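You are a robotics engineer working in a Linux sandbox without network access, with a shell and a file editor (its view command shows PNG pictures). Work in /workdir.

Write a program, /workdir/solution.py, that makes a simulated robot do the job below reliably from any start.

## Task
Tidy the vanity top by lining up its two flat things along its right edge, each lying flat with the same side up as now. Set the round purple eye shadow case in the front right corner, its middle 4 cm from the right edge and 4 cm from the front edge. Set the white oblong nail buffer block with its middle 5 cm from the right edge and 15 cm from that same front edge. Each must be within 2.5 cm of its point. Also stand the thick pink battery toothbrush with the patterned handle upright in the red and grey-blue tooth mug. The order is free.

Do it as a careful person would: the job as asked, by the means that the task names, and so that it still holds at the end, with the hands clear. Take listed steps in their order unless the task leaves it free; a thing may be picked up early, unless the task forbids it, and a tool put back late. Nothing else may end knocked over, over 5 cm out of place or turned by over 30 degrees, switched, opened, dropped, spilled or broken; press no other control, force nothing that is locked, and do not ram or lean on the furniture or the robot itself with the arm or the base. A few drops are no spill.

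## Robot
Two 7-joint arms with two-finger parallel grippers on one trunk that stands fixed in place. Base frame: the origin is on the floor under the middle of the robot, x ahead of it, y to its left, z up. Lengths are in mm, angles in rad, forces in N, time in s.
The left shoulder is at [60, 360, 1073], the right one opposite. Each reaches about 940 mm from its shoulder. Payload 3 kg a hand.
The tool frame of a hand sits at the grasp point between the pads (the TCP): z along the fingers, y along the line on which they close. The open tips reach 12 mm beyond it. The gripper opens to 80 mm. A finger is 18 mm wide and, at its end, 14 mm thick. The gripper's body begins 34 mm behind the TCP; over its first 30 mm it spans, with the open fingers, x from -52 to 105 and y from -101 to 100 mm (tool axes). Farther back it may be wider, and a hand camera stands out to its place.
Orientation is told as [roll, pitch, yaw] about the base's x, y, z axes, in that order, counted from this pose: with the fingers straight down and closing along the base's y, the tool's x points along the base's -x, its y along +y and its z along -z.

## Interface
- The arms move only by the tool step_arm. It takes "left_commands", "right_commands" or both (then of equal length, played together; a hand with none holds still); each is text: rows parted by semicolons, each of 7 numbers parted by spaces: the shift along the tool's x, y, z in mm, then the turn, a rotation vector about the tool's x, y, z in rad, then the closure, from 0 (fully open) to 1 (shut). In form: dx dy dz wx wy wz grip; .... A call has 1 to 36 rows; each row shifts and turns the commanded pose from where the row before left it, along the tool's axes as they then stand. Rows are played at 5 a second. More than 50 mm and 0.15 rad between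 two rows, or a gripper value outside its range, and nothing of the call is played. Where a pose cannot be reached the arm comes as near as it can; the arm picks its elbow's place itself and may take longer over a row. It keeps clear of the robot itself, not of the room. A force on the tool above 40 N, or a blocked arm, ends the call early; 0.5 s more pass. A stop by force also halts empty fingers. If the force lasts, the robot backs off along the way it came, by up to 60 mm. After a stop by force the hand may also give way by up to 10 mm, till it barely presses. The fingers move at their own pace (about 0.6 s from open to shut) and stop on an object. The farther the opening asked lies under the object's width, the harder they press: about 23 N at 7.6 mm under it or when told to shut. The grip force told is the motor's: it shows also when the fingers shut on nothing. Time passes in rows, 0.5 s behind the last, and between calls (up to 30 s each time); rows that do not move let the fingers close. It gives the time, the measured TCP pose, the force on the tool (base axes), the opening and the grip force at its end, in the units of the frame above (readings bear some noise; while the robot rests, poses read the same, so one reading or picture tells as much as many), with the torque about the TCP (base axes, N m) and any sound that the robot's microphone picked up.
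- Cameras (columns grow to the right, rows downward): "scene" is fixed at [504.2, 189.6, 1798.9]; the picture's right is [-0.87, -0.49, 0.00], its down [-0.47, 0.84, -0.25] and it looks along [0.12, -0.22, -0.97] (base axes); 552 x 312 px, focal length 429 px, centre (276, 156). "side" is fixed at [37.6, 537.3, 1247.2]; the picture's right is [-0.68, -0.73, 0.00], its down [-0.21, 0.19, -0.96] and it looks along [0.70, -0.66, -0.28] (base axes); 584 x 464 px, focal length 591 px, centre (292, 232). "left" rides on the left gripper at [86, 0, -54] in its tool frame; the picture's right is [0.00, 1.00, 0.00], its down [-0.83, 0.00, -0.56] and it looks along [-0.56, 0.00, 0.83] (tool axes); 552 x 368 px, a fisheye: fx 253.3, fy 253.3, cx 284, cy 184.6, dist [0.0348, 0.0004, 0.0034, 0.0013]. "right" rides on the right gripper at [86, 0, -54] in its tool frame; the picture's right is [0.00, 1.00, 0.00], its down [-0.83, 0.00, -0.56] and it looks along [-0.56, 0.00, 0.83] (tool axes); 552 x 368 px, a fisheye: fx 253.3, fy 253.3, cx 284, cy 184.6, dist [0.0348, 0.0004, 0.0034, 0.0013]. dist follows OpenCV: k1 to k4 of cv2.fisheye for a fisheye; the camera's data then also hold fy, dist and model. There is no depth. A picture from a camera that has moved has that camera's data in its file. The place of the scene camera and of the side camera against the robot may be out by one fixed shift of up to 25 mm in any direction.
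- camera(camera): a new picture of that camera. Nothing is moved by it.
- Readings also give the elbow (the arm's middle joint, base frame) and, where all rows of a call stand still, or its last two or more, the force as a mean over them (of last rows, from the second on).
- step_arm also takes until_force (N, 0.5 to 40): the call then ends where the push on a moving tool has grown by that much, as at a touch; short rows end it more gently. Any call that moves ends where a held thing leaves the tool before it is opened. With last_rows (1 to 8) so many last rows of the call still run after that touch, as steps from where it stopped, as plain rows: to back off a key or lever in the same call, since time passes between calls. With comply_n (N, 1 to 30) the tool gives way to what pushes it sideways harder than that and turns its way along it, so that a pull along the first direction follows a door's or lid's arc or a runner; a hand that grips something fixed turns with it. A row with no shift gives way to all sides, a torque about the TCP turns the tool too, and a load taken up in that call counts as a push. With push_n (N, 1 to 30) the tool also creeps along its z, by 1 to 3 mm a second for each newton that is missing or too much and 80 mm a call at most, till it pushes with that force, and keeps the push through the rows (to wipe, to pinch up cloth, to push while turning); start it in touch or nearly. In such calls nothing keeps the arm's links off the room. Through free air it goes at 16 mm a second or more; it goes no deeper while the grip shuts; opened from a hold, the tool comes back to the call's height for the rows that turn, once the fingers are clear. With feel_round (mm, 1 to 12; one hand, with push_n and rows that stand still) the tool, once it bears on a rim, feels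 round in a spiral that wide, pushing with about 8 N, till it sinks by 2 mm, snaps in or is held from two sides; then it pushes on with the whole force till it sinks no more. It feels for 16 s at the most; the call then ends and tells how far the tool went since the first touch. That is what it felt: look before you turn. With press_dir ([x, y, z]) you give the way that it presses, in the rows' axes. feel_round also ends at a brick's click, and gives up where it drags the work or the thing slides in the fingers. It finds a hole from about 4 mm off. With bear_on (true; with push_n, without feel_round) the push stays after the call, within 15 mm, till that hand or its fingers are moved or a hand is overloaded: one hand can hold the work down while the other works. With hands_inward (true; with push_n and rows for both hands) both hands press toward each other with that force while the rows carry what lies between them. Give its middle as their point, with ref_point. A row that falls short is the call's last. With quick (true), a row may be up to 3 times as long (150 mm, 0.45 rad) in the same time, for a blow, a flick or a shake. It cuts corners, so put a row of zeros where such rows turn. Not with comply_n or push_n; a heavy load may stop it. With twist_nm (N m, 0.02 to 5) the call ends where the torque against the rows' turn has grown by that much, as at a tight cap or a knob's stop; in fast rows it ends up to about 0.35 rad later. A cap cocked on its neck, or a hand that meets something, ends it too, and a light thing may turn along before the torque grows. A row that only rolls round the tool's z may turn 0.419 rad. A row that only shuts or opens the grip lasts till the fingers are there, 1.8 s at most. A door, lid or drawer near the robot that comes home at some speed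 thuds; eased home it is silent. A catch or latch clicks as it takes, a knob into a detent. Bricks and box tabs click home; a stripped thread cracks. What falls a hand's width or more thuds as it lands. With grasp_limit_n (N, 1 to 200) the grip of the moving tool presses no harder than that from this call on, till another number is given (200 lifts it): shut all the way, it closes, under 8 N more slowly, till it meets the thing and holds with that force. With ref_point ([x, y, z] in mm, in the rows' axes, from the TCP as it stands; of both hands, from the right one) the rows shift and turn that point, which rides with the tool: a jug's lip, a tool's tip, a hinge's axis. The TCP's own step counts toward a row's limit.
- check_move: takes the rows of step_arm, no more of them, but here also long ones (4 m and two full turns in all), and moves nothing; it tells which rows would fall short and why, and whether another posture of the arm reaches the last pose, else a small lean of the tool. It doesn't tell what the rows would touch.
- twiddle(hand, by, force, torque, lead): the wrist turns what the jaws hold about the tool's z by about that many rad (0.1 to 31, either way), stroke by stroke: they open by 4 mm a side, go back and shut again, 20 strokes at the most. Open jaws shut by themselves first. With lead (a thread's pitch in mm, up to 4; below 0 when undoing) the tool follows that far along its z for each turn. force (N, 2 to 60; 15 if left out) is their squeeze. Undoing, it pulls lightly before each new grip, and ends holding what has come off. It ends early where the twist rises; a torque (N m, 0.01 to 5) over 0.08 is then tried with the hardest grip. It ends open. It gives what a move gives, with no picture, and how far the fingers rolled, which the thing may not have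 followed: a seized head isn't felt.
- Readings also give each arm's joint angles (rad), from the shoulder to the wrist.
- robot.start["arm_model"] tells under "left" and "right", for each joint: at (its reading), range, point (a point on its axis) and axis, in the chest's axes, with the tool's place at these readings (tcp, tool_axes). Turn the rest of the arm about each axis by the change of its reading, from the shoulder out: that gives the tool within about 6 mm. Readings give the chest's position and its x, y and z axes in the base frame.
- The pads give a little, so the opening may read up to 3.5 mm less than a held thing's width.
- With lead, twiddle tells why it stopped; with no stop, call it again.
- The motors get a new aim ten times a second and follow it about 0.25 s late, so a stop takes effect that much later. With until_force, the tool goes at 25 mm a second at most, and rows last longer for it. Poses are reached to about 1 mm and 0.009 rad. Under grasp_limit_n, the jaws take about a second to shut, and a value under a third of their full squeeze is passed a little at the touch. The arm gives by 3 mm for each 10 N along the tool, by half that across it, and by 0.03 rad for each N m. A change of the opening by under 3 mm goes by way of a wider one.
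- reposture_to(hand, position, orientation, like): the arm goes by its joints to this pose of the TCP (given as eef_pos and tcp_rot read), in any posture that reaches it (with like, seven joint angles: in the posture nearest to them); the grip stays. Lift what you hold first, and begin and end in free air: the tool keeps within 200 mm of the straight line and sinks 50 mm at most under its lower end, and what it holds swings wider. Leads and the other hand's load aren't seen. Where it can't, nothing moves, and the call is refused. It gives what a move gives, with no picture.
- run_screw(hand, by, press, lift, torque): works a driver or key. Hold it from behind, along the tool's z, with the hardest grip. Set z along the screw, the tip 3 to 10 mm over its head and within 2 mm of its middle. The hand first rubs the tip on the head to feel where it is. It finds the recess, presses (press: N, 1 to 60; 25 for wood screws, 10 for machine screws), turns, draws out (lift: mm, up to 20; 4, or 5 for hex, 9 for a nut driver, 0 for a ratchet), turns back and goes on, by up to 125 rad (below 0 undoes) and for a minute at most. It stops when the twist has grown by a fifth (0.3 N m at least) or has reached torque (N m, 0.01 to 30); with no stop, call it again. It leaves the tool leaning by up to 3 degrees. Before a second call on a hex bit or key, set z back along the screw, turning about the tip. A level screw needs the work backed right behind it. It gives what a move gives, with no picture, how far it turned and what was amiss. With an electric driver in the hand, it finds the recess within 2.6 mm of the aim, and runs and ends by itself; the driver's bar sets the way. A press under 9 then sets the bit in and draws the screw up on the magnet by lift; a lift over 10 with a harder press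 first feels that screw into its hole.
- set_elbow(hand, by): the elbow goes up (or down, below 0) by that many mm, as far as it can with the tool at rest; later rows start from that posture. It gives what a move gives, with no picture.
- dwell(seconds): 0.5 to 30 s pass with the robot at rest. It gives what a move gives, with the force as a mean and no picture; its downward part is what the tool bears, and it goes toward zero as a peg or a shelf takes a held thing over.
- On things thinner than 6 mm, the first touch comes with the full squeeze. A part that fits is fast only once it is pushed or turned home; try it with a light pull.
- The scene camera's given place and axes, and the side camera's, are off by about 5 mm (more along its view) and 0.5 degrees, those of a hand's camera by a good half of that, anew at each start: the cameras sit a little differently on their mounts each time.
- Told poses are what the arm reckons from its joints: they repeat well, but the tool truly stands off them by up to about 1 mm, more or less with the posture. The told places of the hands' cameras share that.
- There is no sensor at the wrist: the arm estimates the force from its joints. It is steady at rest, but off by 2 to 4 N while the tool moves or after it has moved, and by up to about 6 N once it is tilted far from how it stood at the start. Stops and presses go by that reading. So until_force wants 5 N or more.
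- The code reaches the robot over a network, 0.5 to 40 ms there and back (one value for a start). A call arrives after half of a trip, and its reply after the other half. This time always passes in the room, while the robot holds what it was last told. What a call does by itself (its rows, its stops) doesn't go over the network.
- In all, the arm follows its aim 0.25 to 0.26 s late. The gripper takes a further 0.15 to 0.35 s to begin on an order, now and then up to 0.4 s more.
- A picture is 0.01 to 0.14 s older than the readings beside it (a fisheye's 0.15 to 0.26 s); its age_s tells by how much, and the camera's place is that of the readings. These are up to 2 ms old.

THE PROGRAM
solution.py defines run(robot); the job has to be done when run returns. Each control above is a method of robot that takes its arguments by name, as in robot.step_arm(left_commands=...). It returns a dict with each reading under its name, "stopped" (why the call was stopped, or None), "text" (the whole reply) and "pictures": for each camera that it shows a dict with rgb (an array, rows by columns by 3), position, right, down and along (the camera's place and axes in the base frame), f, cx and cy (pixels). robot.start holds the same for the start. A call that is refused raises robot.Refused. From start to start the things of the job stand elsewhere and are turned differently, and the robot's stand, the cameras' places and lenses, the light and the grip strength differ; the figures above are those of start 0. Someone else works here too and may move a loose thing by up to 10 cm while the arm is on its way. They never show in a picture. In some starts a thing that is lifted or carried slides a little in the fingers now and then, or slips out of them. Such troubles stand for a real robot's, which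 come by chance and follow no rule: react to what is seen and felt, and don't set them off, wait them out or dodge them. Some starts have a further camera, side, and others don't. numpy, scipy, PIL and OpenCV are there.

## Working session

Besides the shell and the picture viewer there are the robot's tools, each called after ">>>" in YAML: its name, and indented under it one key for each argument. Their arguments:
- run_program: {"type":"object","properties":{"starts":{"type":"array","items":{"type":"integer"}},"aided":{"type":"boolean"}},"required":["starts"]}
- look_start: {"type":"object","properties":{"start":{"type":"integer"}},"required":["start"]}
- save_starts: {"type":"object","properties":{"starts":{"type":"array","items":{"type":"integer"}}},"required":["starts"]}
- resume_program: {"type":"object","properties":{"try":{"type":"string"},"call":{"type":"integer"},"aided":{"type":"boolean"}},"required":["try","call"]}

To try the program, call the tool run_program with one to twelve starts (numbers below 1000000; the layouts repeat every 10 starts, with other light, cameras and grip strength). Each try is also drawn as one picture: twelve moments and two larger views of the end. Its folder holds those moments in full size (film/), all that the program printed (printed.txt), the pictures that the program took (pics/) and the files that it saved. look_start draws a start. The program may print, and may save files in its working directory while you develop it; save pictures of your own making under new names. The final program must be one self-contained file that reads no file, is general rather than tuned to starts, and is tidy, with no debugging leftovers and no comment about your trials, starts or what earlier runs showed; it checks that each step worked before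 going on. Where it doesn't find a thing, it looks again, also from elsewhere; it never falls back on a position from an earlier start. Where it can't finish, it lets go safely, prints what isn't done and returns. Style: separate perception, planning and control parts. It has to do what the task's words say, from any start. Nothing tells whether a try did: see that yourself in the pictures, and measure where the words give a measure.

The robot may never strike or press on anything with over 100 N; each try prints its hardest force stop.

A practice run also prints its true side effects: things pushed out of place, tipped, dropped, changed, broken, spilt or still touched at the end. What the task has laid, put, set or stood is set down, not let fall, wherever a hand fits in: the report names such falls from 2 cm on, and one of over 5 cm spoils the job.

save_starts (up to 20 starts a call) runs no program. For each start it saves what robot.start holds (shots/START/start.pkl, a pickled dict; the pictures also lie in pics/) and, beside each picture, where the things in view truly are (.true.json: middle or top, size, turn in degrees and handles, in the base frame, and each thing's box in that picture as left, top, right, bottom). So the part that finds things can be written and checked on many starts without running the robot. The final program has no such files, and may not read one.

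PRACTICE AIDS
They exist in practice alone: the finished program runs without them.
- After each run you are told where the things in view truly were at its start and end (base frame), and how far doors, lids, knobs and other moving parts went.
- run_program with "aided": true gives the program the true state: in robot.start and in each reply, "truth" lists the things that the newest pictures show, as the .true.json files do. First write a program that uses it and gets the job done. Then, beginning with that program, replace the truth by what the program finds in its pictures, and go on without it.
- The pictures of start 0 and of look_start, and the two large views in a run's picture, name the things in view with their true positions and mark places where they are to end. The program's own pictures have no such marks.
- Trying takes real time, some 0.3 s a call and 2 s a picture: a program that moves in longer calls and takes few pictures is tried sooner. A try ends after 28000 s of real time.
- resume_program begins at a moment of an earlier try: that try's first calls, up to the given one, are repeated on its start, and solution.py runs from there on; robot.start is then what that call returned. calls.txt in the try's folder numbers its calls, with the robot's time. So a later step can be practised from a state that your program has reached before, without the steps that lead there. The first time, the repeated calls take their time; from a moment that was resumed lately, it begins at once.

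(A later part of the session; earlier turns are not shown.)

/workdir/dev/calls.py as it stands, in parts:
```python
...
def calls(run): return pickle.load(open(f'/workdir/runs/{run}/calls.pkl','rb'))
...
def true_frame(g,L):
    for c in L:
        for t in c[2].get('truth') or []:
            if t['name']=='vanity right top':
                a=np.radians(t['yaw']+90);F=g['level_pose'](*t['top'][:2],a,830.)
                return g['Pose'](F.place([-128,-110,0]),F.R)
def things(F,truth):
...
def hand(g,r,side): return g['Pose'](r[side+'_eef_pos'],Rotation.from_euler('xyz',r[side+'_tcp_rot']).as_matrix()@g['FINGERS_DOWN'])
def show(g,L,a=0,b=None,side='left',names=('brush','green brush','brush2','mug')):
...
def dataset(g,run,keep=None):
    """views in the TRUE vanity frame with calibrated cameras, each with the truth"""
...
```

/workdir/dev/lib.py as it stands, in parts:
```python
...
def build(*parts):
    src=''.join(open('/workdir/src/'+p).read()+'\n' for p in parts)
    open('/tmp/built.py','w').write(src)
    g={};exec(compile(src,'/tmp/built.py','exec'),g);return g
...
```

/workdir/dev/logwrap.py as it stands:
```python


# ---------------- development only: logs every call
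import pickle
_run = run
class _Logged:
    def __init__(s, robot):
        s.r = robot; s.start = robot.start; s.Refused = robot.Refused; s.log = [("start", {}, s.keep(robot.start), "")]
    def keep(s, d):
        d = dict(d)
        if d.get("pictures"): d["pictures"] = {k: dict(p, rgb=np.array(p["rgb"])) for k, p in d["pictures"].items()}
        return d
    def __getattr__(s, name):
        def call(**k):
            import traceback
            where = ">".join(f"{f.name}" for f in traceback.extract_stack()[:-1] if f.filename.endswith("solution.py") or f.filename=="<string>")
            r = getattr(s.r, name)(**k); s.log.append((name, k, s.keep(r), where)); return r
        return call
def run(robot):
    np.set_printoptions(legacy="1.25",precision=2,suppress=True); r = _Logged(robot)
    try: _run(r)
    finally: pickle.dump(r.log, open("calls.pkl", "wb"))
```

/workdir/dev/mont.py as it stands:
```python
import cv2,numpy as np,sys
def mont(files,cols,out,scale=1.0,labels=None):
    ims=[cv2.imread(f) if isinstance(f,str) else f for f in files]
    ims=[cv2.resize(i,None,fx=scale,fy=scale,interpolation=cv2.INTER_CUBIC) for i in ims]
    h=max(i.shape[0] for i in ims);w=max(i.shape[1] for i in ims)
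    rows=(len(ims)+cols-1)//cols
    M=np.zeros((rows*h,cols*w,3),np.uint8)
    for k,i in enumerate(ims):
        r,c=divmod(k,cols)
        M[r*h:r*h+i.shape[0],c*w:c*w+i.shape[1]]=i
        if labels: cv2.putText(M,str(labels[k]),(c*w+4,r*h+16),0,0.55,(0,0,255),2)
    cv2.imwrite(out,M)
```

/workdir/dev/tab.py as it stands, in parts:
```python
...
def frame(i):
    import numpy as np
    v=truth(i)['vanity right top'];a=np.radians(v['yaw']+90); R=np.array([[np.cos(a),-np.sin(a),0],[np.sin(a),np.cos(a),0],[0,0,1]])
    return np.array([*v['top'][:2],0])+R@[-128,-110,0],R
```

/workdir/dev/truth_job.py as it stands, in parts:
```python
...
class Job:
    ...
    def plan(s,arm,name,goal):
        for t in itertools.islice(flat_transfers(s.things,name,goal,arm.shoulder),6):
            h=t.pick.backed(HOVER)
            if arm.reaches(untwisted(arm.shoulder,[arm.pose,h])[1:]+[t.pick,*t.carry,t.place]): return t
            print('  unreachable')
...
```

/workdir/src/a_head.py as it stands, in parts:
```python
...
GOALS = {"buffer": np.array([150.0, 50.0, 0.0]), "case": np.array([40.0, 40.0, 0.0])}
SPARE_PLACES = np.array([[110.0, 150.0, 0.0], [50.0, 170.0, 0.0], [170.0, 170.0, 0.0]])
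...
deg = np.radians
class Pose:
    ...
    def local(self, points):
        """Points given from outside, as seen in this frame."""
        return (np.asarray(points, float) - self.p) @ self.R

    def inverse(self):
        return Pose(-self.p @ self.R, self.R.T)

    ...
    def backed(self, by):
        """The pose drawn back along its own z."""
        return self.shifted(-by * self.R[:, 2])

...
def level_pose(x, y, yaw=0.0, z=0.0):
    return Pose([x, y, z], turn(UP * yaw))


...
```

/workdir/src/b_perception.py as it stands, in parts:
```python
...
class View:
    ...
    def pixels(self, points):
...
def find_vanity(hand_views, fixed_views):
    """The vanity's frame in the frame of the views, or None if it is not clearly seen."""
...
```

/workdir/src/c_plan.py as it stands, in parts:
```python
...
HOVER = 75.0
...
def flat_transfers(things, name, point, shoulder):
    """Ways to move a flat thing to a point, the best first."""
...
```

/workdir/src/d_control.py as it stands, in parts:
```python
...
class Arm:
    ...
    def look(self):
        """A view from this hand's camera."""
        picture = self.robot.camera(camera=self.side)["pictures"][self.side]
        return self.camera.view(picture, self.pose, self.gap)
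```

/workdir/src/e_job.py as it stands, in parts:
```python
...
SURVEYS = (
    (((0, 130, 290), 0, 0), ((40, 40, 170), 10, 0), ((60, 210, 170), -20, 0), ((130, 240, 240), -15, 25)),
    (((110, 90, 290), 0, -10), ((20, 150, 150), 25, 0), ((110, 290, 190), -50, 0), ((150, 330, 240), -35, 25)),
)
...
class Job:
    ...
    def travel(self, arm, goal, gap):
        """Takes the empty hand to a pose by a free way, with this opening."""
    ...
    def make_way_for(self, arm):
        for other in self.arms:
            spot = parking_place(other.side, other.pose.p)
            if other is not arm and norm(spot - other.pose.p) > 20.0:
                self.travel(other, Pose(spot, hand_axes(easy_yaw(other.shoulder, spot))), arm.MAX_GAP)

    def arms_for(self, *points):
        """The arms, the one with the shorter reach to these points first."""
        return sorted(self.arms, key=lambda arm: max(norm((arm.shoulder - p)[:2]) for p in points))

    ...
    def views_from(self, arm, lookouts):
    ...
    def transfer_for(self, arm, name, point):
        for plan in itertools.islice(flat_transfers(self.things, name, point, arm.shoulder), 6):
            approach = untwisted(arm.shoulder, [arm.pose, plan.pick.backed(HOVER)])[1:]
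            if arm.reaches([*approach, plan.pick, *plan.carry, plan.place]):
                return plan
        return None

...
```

```bash
cd /workdir; python - <<'E'
import sys; sys.path.insert(0,'/workdir/dev')
from calls import *
g=build('a_head.py','b_perception.py')
L=calls('012_start16');F=true_frame(g,L)
np.set_printoptions(precision=2)
print([np.round(r,2) for r in L[0][2]['arm_model']['left']['range']])
for i,c in enumerate(L):
    r=c[2]
    if c[0]=='step_arm' and 'left_commands' in c[1] and i>66:
        h=F.inverse()@hand(g,r,'left')
        print(i,c[3].split('>')[4:6],h.p.round(),np.array(r['left_joint angles']),np.array(r['left_elbow']).round(),np.array(r['left_contact_force']))
np.set_printoptions(precision=1)
show(g,L,109,119,'right',('buffer',))
print(L[114][1]);print(L[114][2]['text'])
print(L[182][1]);print(L[182][2]['text'])
E
```

```text
[array([-2.86,  2.86]), array([-1.73,  1.73]), array([-2.86,  2.86]), array([0.1 , 3.04]), array([-2.86,  2.86]), array([-0.58,  3.12]), array([-3.65,  2.08])]
67 ['<genexpr', ''] [45. 37. 25.] [ 0.17  0.56  0.65  2.03 -0.52  0.71  0.12] [ 272.  272. 1305.] [-0.7  0.3 -1.9]
68 ['<genexpr', ''] [47. 37. 13.] [ 0.19  0.59  0.64  2.03 -0.54  0.7   0.13] [ 278.  269. 1299.] [-0.6 -0.6  1.9]
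69 ['<genexpr', ''] [46. 38. 12.] [ 0.19  0.59  0.64  2.03 -0.54  0.69  0.13] [ 278.  269. 1299.] [-0.7 -0.4 -0.7]
70 ['<genexpr', ''] [46. 38. 86.] [ 0.11  0.44  0.73  2.03 -0.41  0.81  0.05] [ 243.  283. 1332.] [-1.  -1.4 -0.4]
73 ['views_from', 'travel'] [131. 169. 230.] [ 0.05 -0.02  0.55  2.22 -0.47  0.69  1.12] [ 121.  314. 1390.] [-2.6 -0.4  0.1]
76 ['views_from', 'travel'] [169. 320. 199.] [ 0.32 -0.08  0.02  2.49  0.67  0.16 -0.8 ] [ 113.  341. 1395.] [0.6 0.  0.2]
80 ['grip_neck', 'travel'] [253. 284. 210.] [ 0.01  0.25  0.48  2.27  0.79 -0.42 -0.68] [ 209.  321. 1361.] [ 0.3  1.  -0.7]
82 ['grip_neck', 'move'] [310. 274. 171.] [ 0.09  0.47  0.39  2.05  0.79 -0.43 -0.74] [ 267.  311. 1321.] [-0.5  0.8 -0.7]
84 ['grip_neck', 'feel'] [336. 269. 152.] [ 0.12  0.56  0.35  1.95  0.78 -0.42 -0.76] [ 288.  303. 1300.] [0.2 1.2 1.1]
85 ['grip_neck', 'set_gap'] [336. 269. 152.] [ 0.12  0.56  0.35  1.95  0.78 -0.41 -0.75] [ 288.  304. 1299.] [-1.8  0.3 -0.4]
86 ['carry_brush', 'move'] [327. 277. 166.] [ 0.1   0.5   0.36  2.    0.78 -0.4  -0.74] [ 276.  309. 1312.] [-0.4 -0.7 -2.3]
88 ['carry_brush', 'move'] [318. 285. 302.] [ 1.04  0.27 -0.71  2.02  0.8  -0.02 -0.56] [ 180.  262. 1360.] [ 0.3  0.9 -1.5]
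89 ['carry_brush', 'move'] [206. 255. 303.] [ 2.22  0.25 -1.75  2.36  0.79 -0.09 -0.43] [  85.  259. 1383.] [0.1 0.6 0.6]
91 ['put_back', 'try_move'] [336. 268. 182.] [ 0.25  0.48  0.21  1.95  0.85 -0.33 -0.76] [ 268.  290. 1315.] [-0.1  0.9 -1.1]
92 ['put_back', 'feel'] [336. 268. 152.] [ 0.16  0.55  0.3   1.96  0.74 -0.41 -0.7 ] [ 286.  299. 1301.] [-2.1  0.7  1.5]
93 ['put_back', 'release_brush'] [336. 268. 151.] [ 0.16  0.56  0.3   1.95  0.74 -0.41 -0.7 ] [ 287.  299. 1300.] [-0.5  1.6 -0.1]
94 ['put_back', 'release_brush'] [258. 283. 210.] [ 0.09  0.25  0.38  2.26  0.75 -0.4  -0.63] [ 209.  316. 1360.] [-0.8  0.  -0.4]
96 ['views_from', 'travel'] [  3. 125. 290.] [ 1.74 -0.29 -0.9   2.13 -0.25  1.2   0.96] [ 131.  390. 1390.] [ 0.3 -0.9  0.4]
99 ['views_from', 'travel'] [ 45.  36. 169.] [ 1.69  0.34 -0.94  1.98  0.33  0.98  0.79] [ 108.  201. 1354.] [0.  0.6 0.8]
102 ['views_from', 'travel'] [ 62. 206. 170.] [ 1.65 -0.12 -1.09  2.33 -0.13  0.87  0.32] [ 133.  352. 1391.] [-1.1 -0.5 -0.6]
105 ['views_from', 'travel'] [131. 237. 240.] [ 1.39 -0.27 -0.93  2.38 -0.58  0.56  0.62] [ 118.  409. 1391.] [-0.6 -0.4 -0.4]
108 ['<genexpr', ''] [ -2. 516. 370.] [ 0.92 -0.91 -0.69  2.29 -0.53  1.62  0.55] [ -25.  560. 1317.] [-0.2  0.9  0.6]
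124 ['views_from', 'travel'] [130. 167. 230.] [ 1.21 -0.02 -0.6   2.22 -0.52  0.69  1.15] [ 125.  320. 1391.] [-0.8  1.3 -1.1]
127 ['views_from', 'travel'] [170. 319. 201.] [ 1.46 -0.24 -1.24  2.52 -0.23  0.12 -0.13] [ 132.  416. 1386.] [ 0.3 -0.4  0.9]
131 ['grip_neck', 'travel'] [257. 289. 211.] [ 2.88 -0.26 -2.44  2.3   0.63 -0.38 -0.64] [ 212.  346. 1362.] [-1.4 -0.9  0.2]
133 ['grip_neck', 'move'] [310. 275. 171.] [ 2.85 -0.58 -2.31  2.02  0.9  -0.49 -1.08] [ 287.  364. 1307.] [-0.2  1.9 -1. ]
135 ['grip_neck', 'back_off'] [233. 297. 230.] [ 2.47 -0.26 -1.97  2.34  0.85 -0.41 -0.88] [ 195.  371. 1370.] [-0.9  0.6 -1.3]
141 ['views_from', 'travel'] [  2. 128. 291.] [ 2.42  0.71 -1.94  2.1   0.67  1.4   0.25] [ -28.  181. 1332.] [-0.8 -0.7  1.9]
144 ['views_from', 'travel'] [ 43.  36. 170.] [ 2.02  0.76 -1.41  1.94  0.82  1.2   0.47] [  36.  120. 1293.] [-0.1  0.6  0.3]
147 ['views_from', 'travel'] [ 61. 206. 170.] [ 2.18  0.56 -1.7   2.29  0.66  1.04 -0.26] [  36.  182. 1346.] [ 0.2  0.6 -0.4]
150 ['views_from', 'travel'] [131. 238. 240.] [ 2.27  0.6  -1.86  2.36  0.84  0.66 -0.37] [  20.  188. 1348.] [-0.1 -1.1 -0.5]
153 ['views_from', 'travel'] [133. 167. 230.] [ 2.11  0.86 -1.67  2.18  0.81  0.82  0.25] [   9.  117. 1285.] [-1.4 -1.1 -0.4]
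156 ['views_from', 'travel'] [171. 318. 200.] [ 2.28  0.18 -1.94  2.44  1.04  0.29 -1.07] [ 100.  289. 1389.] [-0.7  0.   0.4]
159 ['views_from', 'travel'] [  3. 127. 291.] [ 2.38  0.78 -1.93  2.09  0.73  1.43  0.21] [ -31.  166. 1319.] [ 1.1 -0.9 -0.3]
162 ['views_from', 'travel'] [ 44.  36. 171.] [ 2.02  0.84 -1.46  1.93  0.9   1.26  0.43] [  28.  107. 1276.] [ 0.3 -0.7  0.4]
165 ['views_from', 'travel'] [ 62. 208. 170.] [ 2.15  0.65 -1.7   2.29  0.74  1.09 -0.32] [  28.  162. 1330.] [-1.7  0.6 -0.9]
168 ['views_from', 'travel'] [132. 239. 241.] [ 2.22  0.68 -1.84  2.35  0.93  0.72 -0.42] [  13.  167. 1332.] [ 0.1  0.8 -0.4]
171 ['views_from', 'travel'] [133. 166. 231.] [ 2.1   0.93 -1.68  2.17  0.88  0.88  0.22] [   5.  104. 1268.] [-1.6 -1.1 -0.1]
174 ['views_from', 'travel'] [170. 317. 200.] [ 2.14  0.28 -1.81  2.42  1.16  0.35 -1.13] [  91.  259. 1382.] [-0.4 -0.2 -0.1]
178 ['grip_neck', 'travel'] [258. 283. 211.] [ 1.49  0.51 -1.13  2.05  2.08  0.12 -1.59] [ 149.  182. 1332.] [ 1.   0.6 -0.2]
180 ['grip_neck', 'move'] [313. 273. 171.] [ 1.3   0.73 -1.02  1.87  2.08  0.21 -1.49] [ 193.  146. 1280.] [-0.2  1.   0.5]
182 ['grip_neck', 'feel'] [338. 269. 153.] [ 1.22  0.81 -0.97  1.78  2.08  0.23 -1.44] [ 214.  138. 1256.] [-0.5  1.3 -0.9]
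183 ['grip_neck', 'release_brush'] [338. 268. 153.] [ 1.22  0.81 -0.97  1.78  2.08  0.23 -1.44] [ 214.  138. 1256.] [-1.2  1.  -1.9]
184 ['grip_neck', 'release_brush'] [258. 284. 212.] [ 1.49  0.51 -1.13  2.05  2.07  0.12 -1.59] [ 149.  183. 1332.] [-0.5  1.4  0.1]
186 ['views_from', 'travel'] [  3. 125. 291.] [ 2.4   0.74 -1.93  2.09  0.69  1.41  0.24] [ -29.  174. 1326.] [-0.8 -0.1  1.3]
189 ['views_from', 'travel'] [ 44.  36. 170.] [ 2.02  0.8  -1.44  1.93  0.85  1.23  0.46] [  32.  113. 1285.] [-0.8 -0.6 -0.8]
192 ['views_from', 'travel'] [ 61. 205. 170.] [ 2.16  0.61 -1.69  2.28  0.7   1.07 -0.28] [  32.  170. 1337.] [ 0.1 -0.3  0.1]
195 ['views_from', 'travel'] [131. 237. 240.] [ 2.24  0.65 -1.84  2.35  0.89  0.69 -0.39] [  15.  176. 1339.] [ 1.  -0.5  0. ]
198 ['views_from', 'travel'] [133. 166. 230.] [ 2.11  0.9  -1.67  2.17  0.85  0.85  0.23] [   7.  111. 1277.] [-0.6 -0.5  0.1]
201 ['views_from', 'travel'] [171. 317. 200.] [ 2.19  0.23 -1.85  2.43  1.1   0.33 -1.11] [  96.  274. 1386.] [0.1 0.  0.2]
205 ['grip_neck', 'travel'] [259. 288. 211.] [ 2.88 -0.27 -2.44  2.29  0.62 -0.39 -0.64] [ 215.  346. 1360.] [ 0.7  2.9 -0.5]
207 ['grip_neck', 'move'] [312. 274. 170.] [ 2.85 -0.59 -2.31  2.    0.92 -0.49 -1.11] [ 289.  364. 1306.] [0.1 0.7 0.5]
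209 ['grip_neck', 'feel'] [336. 268. 153.] [ 2.85 -0.73 -2.25  1.86  1.   -0.53 -1.3 ] [ 318.  370. 1273.] [-1.9 -0.3  0.3]
210 ['grip_neck', 'release_brush'] [336. 268. 153.] [ 2.85 -0.73 -2.25  1.86  1.   -0.53 -1.3 ] [ 318.  370. 1274.] [-0.8  0.5 -0.3]
211 ['grip_neck', 'release_brush'] [258. 289. 212.] [ 2.55 -0.46 -1.99  2.19  1.02 -0.52 -1.16] [ 243.  392. 1342.] [-1.1  0.  -0.1]
222 ['views_from', 'travel'] [ 87. 177. 192.] [ 1.19  0.25 -0.52  1.91  2.87 -0.57 -2.29] [ 153.  239. 1362.] [-0.1 -0.5  0.1]
111 step_ <genexpr>>move_flat>carry_flat>travel>move t=151 [ 5.5 74.6 87.1] yaw80 gap46.1 F[-1.  -0.3 -0.3]  | buffer[ 9 90  8]
112 camer <genexpr>>move_flat>carry_flat>look | buffer[ 9 90  8]
113 step_ <genexpr>>move_flat>carry_flat>move t=153 [ 7.4 83.1 37.4] yaw81 gap46.1 F[-1.2  0.9  0.9]  | buffer[ 9 90  8]
114 step_ <genexpr>>move_flat>carry_flat>feel t=155 [ 7.9 89.  14.3] yaw81 gap46.1 F[-1.1  0.7  0.9] stopped in row 8 (right hand): the force on the tool passed its limit at 40 N (the readings are from after the stop); the commanded pose is now the measured one | buffer[ 9 90  8]
115 step_ <genexpr>>move_flat>carry_flat>set_gap t=156 [ 7.9 89.  14.2] yaw81 gap25.4 F[-1.3  0.7  0.5]  | buffer[ 8 90  8]
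116 step_ <genexpr>>move_flat>carry_flat t=161 [152.1  48.3  39.6] yaw1 gap25.4 F[-0.4  0.6  0.6]  | buffer[153  48  34]t1
117 step_ <genexpr>>move_flat>carry_flat>set_down>feel t=163 [152.2  48.5  14.2] yaw1 gap25.4 F[0.3 0.4 2.2] stopped in row 9 (right hand): the force on the tool changed by as much as was asked; the commanded pose now lies on the row's line, as far along as the tool got | buffer[154  48   8]
118 step_ <genexpr>>move_flat>carry_flat>set_down>set_gap t=165 [152.2  48.4  14.2] yaw1 gap40.3 F[0.3 0.1 1.4]  | buffer[154  48   8]
{'right_commands': '-0.00000 0.00000 4.00000 -0.00000 0.00000 0.00000 0.42500; 0.00000 -0.00000 4.00000 -0.00000 0.00000 0.00000 0.42500; -0.00000 -0.00000 4.00000 -0.00000 0.00000 0.00000 0.42500; -0.00000 0.00000 4.00000 -0.00000 -0.00000 0.00000 0.42500; 0.00000 0.00000 4.00000 0.00000 0.00000 0.00000 0.42500; -0.00000 -0.00000 4.00000 -0.00000 0.00000 0.00000 0.42500; 0.00000 0.00000 0.00000 0.00000 0.00000 0.00000 0.42500; 0.00000 0.00000 0.00000 0.00000 0.00000 0.00000 0.42500', 'until_force': 6}
t: 154.6
left_eef_pos: [419.7, 406.2, 1200.1]
left_tcp_rot: [0.0, -0.003, 0.127]
left_contact_force: [-1.4, 0.8, -0.3]
left_mean force: [-1.45, 0.13, 0.69]
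left_torque: [-0.3, -0.05, -0.04]
left_finger_gap: 79.9
left_grip_force: 0.0
left_joint angles: [0.922, -0.909, -0.693, 2.295, -0.531, 1.616, 0.55]
left_elbow: [-25.1, 559.1, 1317.1]
right_eef_pos: [429.9, -21.0, 844.3]
right_tcp_rot: [0.0, -0.206, 1.405]
right_contact_force: [-1.1, 0.7, 0.9]
right_mean force: [-2.98, -3.3, 9.25]
right_torque: [-0.17, 0.01, -0.01]
right_finger_gap: 46.1
right_grip_force: 0.1
right_joint angles: [0.707, 0.257, 0.056, 2.478, 0.431, 0.265, -1.054]
right_elbow: [177.9, -252.9, 1358.0]
right joints allow a turn about the tool's z of: [3.491, -3.665]
chest position: [0.1, -0.2, 1073.1]
chest axes: [[1.0, 0.0, -0.0001], [0.0, 1.0, 0.0], [0.0001, 0.0, 1.0]]
stops so far: 1, the hardest at 40 N
stopped in row 8 (right hand): the force on the tool passed its limit at 40 N (the readings are from after the stop); the commanded pose is now the measured one
{'left_commands': '-0.14972 0.05414 2.87274 0.00000 0.00000 -0.00000 0.80000; -0.14972 0.05414 2.87274 0.00000 0.00000 -0.00000 0.80000; -0.14972 0.05414 2.87274 0.00000 0.00000 -0.00000 0.80000; -0.00000 0.00000 4.00000 0.00000 -0.00000 0.00000 0.80000; 0.00000 0.00000 4.00000 0.00000 0.00000 0.00000 0.80000; -0.00000 0.00000 4.00000 0.00000 0.00000 0.00000 0.80000; -0.00000 0.00000 4.00000 0.00000 0.00000 0.00000 0.80000; 0.00000 0.00000 4.00000 0.00000 0.00000 0.00000 0.80000; -0.00000 0.00000 4.00000 0.00000 0.00000 0.00000 0.80000; 0.00000 0.00000 0.00000 0.00000 0.00000 0.00000 0.80000; 0.00000 0.00000 0.00000 0.00000 0.00000 0.00000 0.80000', 'until_force': 6}
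t: 229.5
left_eef_pos: [759.8, 158.6, 983.2]
left_tcp_rot: [0.007, -0.944, -0.204]
left_contact_force: [-0.5, 1.3, -0.9]
left_mean force: [-3.36, 2.13, 2.34]
left_torque: [-0.19, -0.21, -0.05]
left_finger_gap: 15.7
left_grip_force: 0.1
left_joint angles: [1.218, 0.815, -0.972, 1.782, 2.079, 0.232, -1.44]
left_elbow: [213.9, 137.9, 1256.1]
right_eef_pos: [427.4, -313.7, 1199.3]
right_tcp_rot: [0.0, -0.002, 0.126]
right_contact_force: [-0.2, 0.6, -0.1]
right_mean force: [-0.36, -0.2, -0.12]
right_torque: [-0.15, -0.03, -0.01]
right_finger_gap: 79.9
right_grip_force: 0.0
right_joint angles: [0.941, -0.756, -0.581, 2.295, -0.387, 1.517, 0.389]
right_elbow: [-2.0, -520.8, 1350.1]
left joints allow a turn about the tool's z of: [2.793, -4.712]
chest position: [-0.0, -0.2, 1073.1]
chest axes: [[1.0, 0.0, 0.0], [0.0, 1.0, 0.0], [0.0, 0.0, 1.0]]
stops so far: 1, the hardest at 40 N
stopped in row 11 (left hand): the force on the tool changed by as much as was asked; the commanded pose now lies on the row's line, as far along as the tool got
```

```bash
cd /workdir; python - <<'E'
import sys,cv2; sys.path.insert(0,'/workdir/dev')
from calls import *
g=build('a_head.py','b_perception.py');Pose=g['Pose']
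ims=[];lab=[]
for run in ('012_start16','012_start17','012_start10','012_start12'):
    D=dataset(g,run,('survey','flat'))
    D=D[:3]+[l for l in D if l['tag']=='flat'][:1]+[l for l in D if l['tag']=='survey'][-8:-6]
    for l in D:
        c,y,_=l['T']['buffer'];b=g['level_pose'](*c[:2],y)
        u=l['view'].pixels(c);im=cv2.resize(l['pic']['rgb'][...,::-1].copy(),None,fx=2,fy=2,interpolation=cv2.INTER_CUBIC)
        ims.append(cv2.getRectSubPix(im,(330,330),tuple(map(float,u*2))))
        sides=[g['shown_mean'](g['edge_support'](l['view'],e,b.p[None],b.R[None],1.3)) for e in g['buffer_outline'](None)]
        lab.append(f"{run[-2:]} {l['tag'][:4]} "+' '.join(f'{s:.1f}' for s in sides))
mont(ims,6,'pics/v3.png',labels=lab)
E
```

```text
(no output)
```

View /workdir/pics/v3.png

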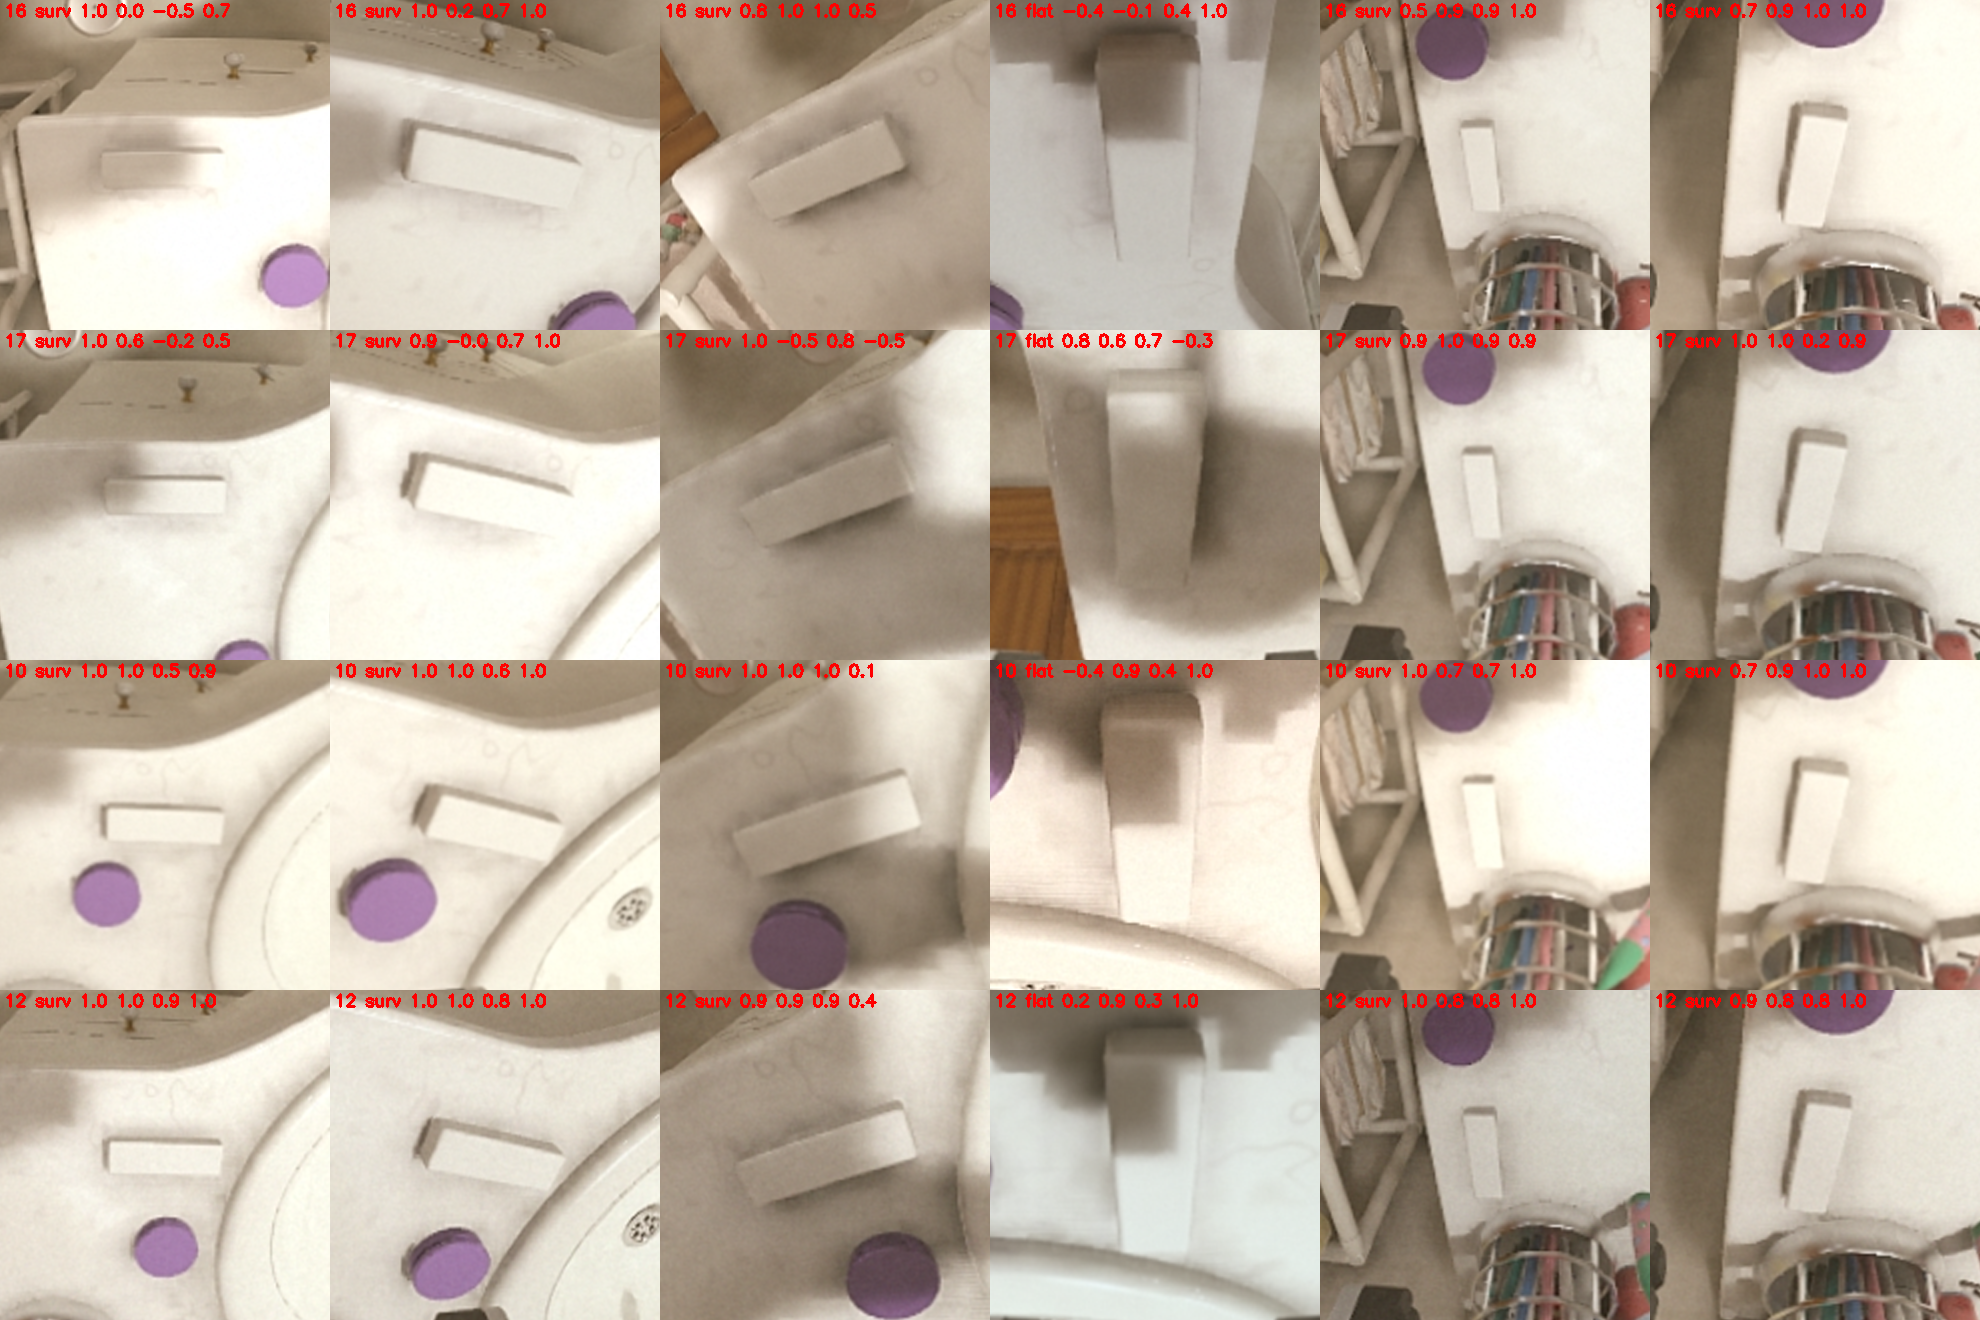

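```bash
cd /workdir; cat > dev/collect.py <<'E'
def run(robot):
    job = Job(robot)
    if not job.find_vanity(): return
    arm = job.arms_for(np.array([150.0, 120.0, 0.0]))[0]
    job.make_way_for(arm)
    def survey():
        job.views_from(arm, SURVEYS[0]+(((-40,260,200),-25,0),((-60,130,200),0,0),((-40,0,200),25,0),((110,90,290),0,-10),((20,150,150),25,0)))
    survey()
    N={'nail buffer':'buffer','eye shadow case':'case','tooth mug':'mug'}
    for t in robot.start['truth']:
        if t['name'] in N: job.things[N[t['name']]]=level_pose(*arm.frame.local(t['centre'])[:2],deg(t['yaw'])-arm.frame.yaw)
    def carry_flat(arm,plan):
        job.travel(arm, plan.pick.backed(HOVER+60), plan.gap); arm.look()
        job.travel(arm, plan.pick.backed(HOVER), plan.gap); arm.look()
    name='buffer'
    for point in [GOALS[name],*SPARE_PLACES]:
        for a in job.arms_for(job.things[name].p, point):
            if next(flat_transfers(job.things, name, point, a.shoulder), None):
                job.make_way_for(a); plan=job.transfer_for(a,name,point)
                if plan: return carry_flat(a,plan)
E
cat src/a_head.py src/b_perception.py src/c_plan.py src/d_control.py src/e_job.py dev/collect.py dev/logwrap.py | grep -v '# DEV$' > solution.py; python -c "import solution"
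```

```text
(no output)
```

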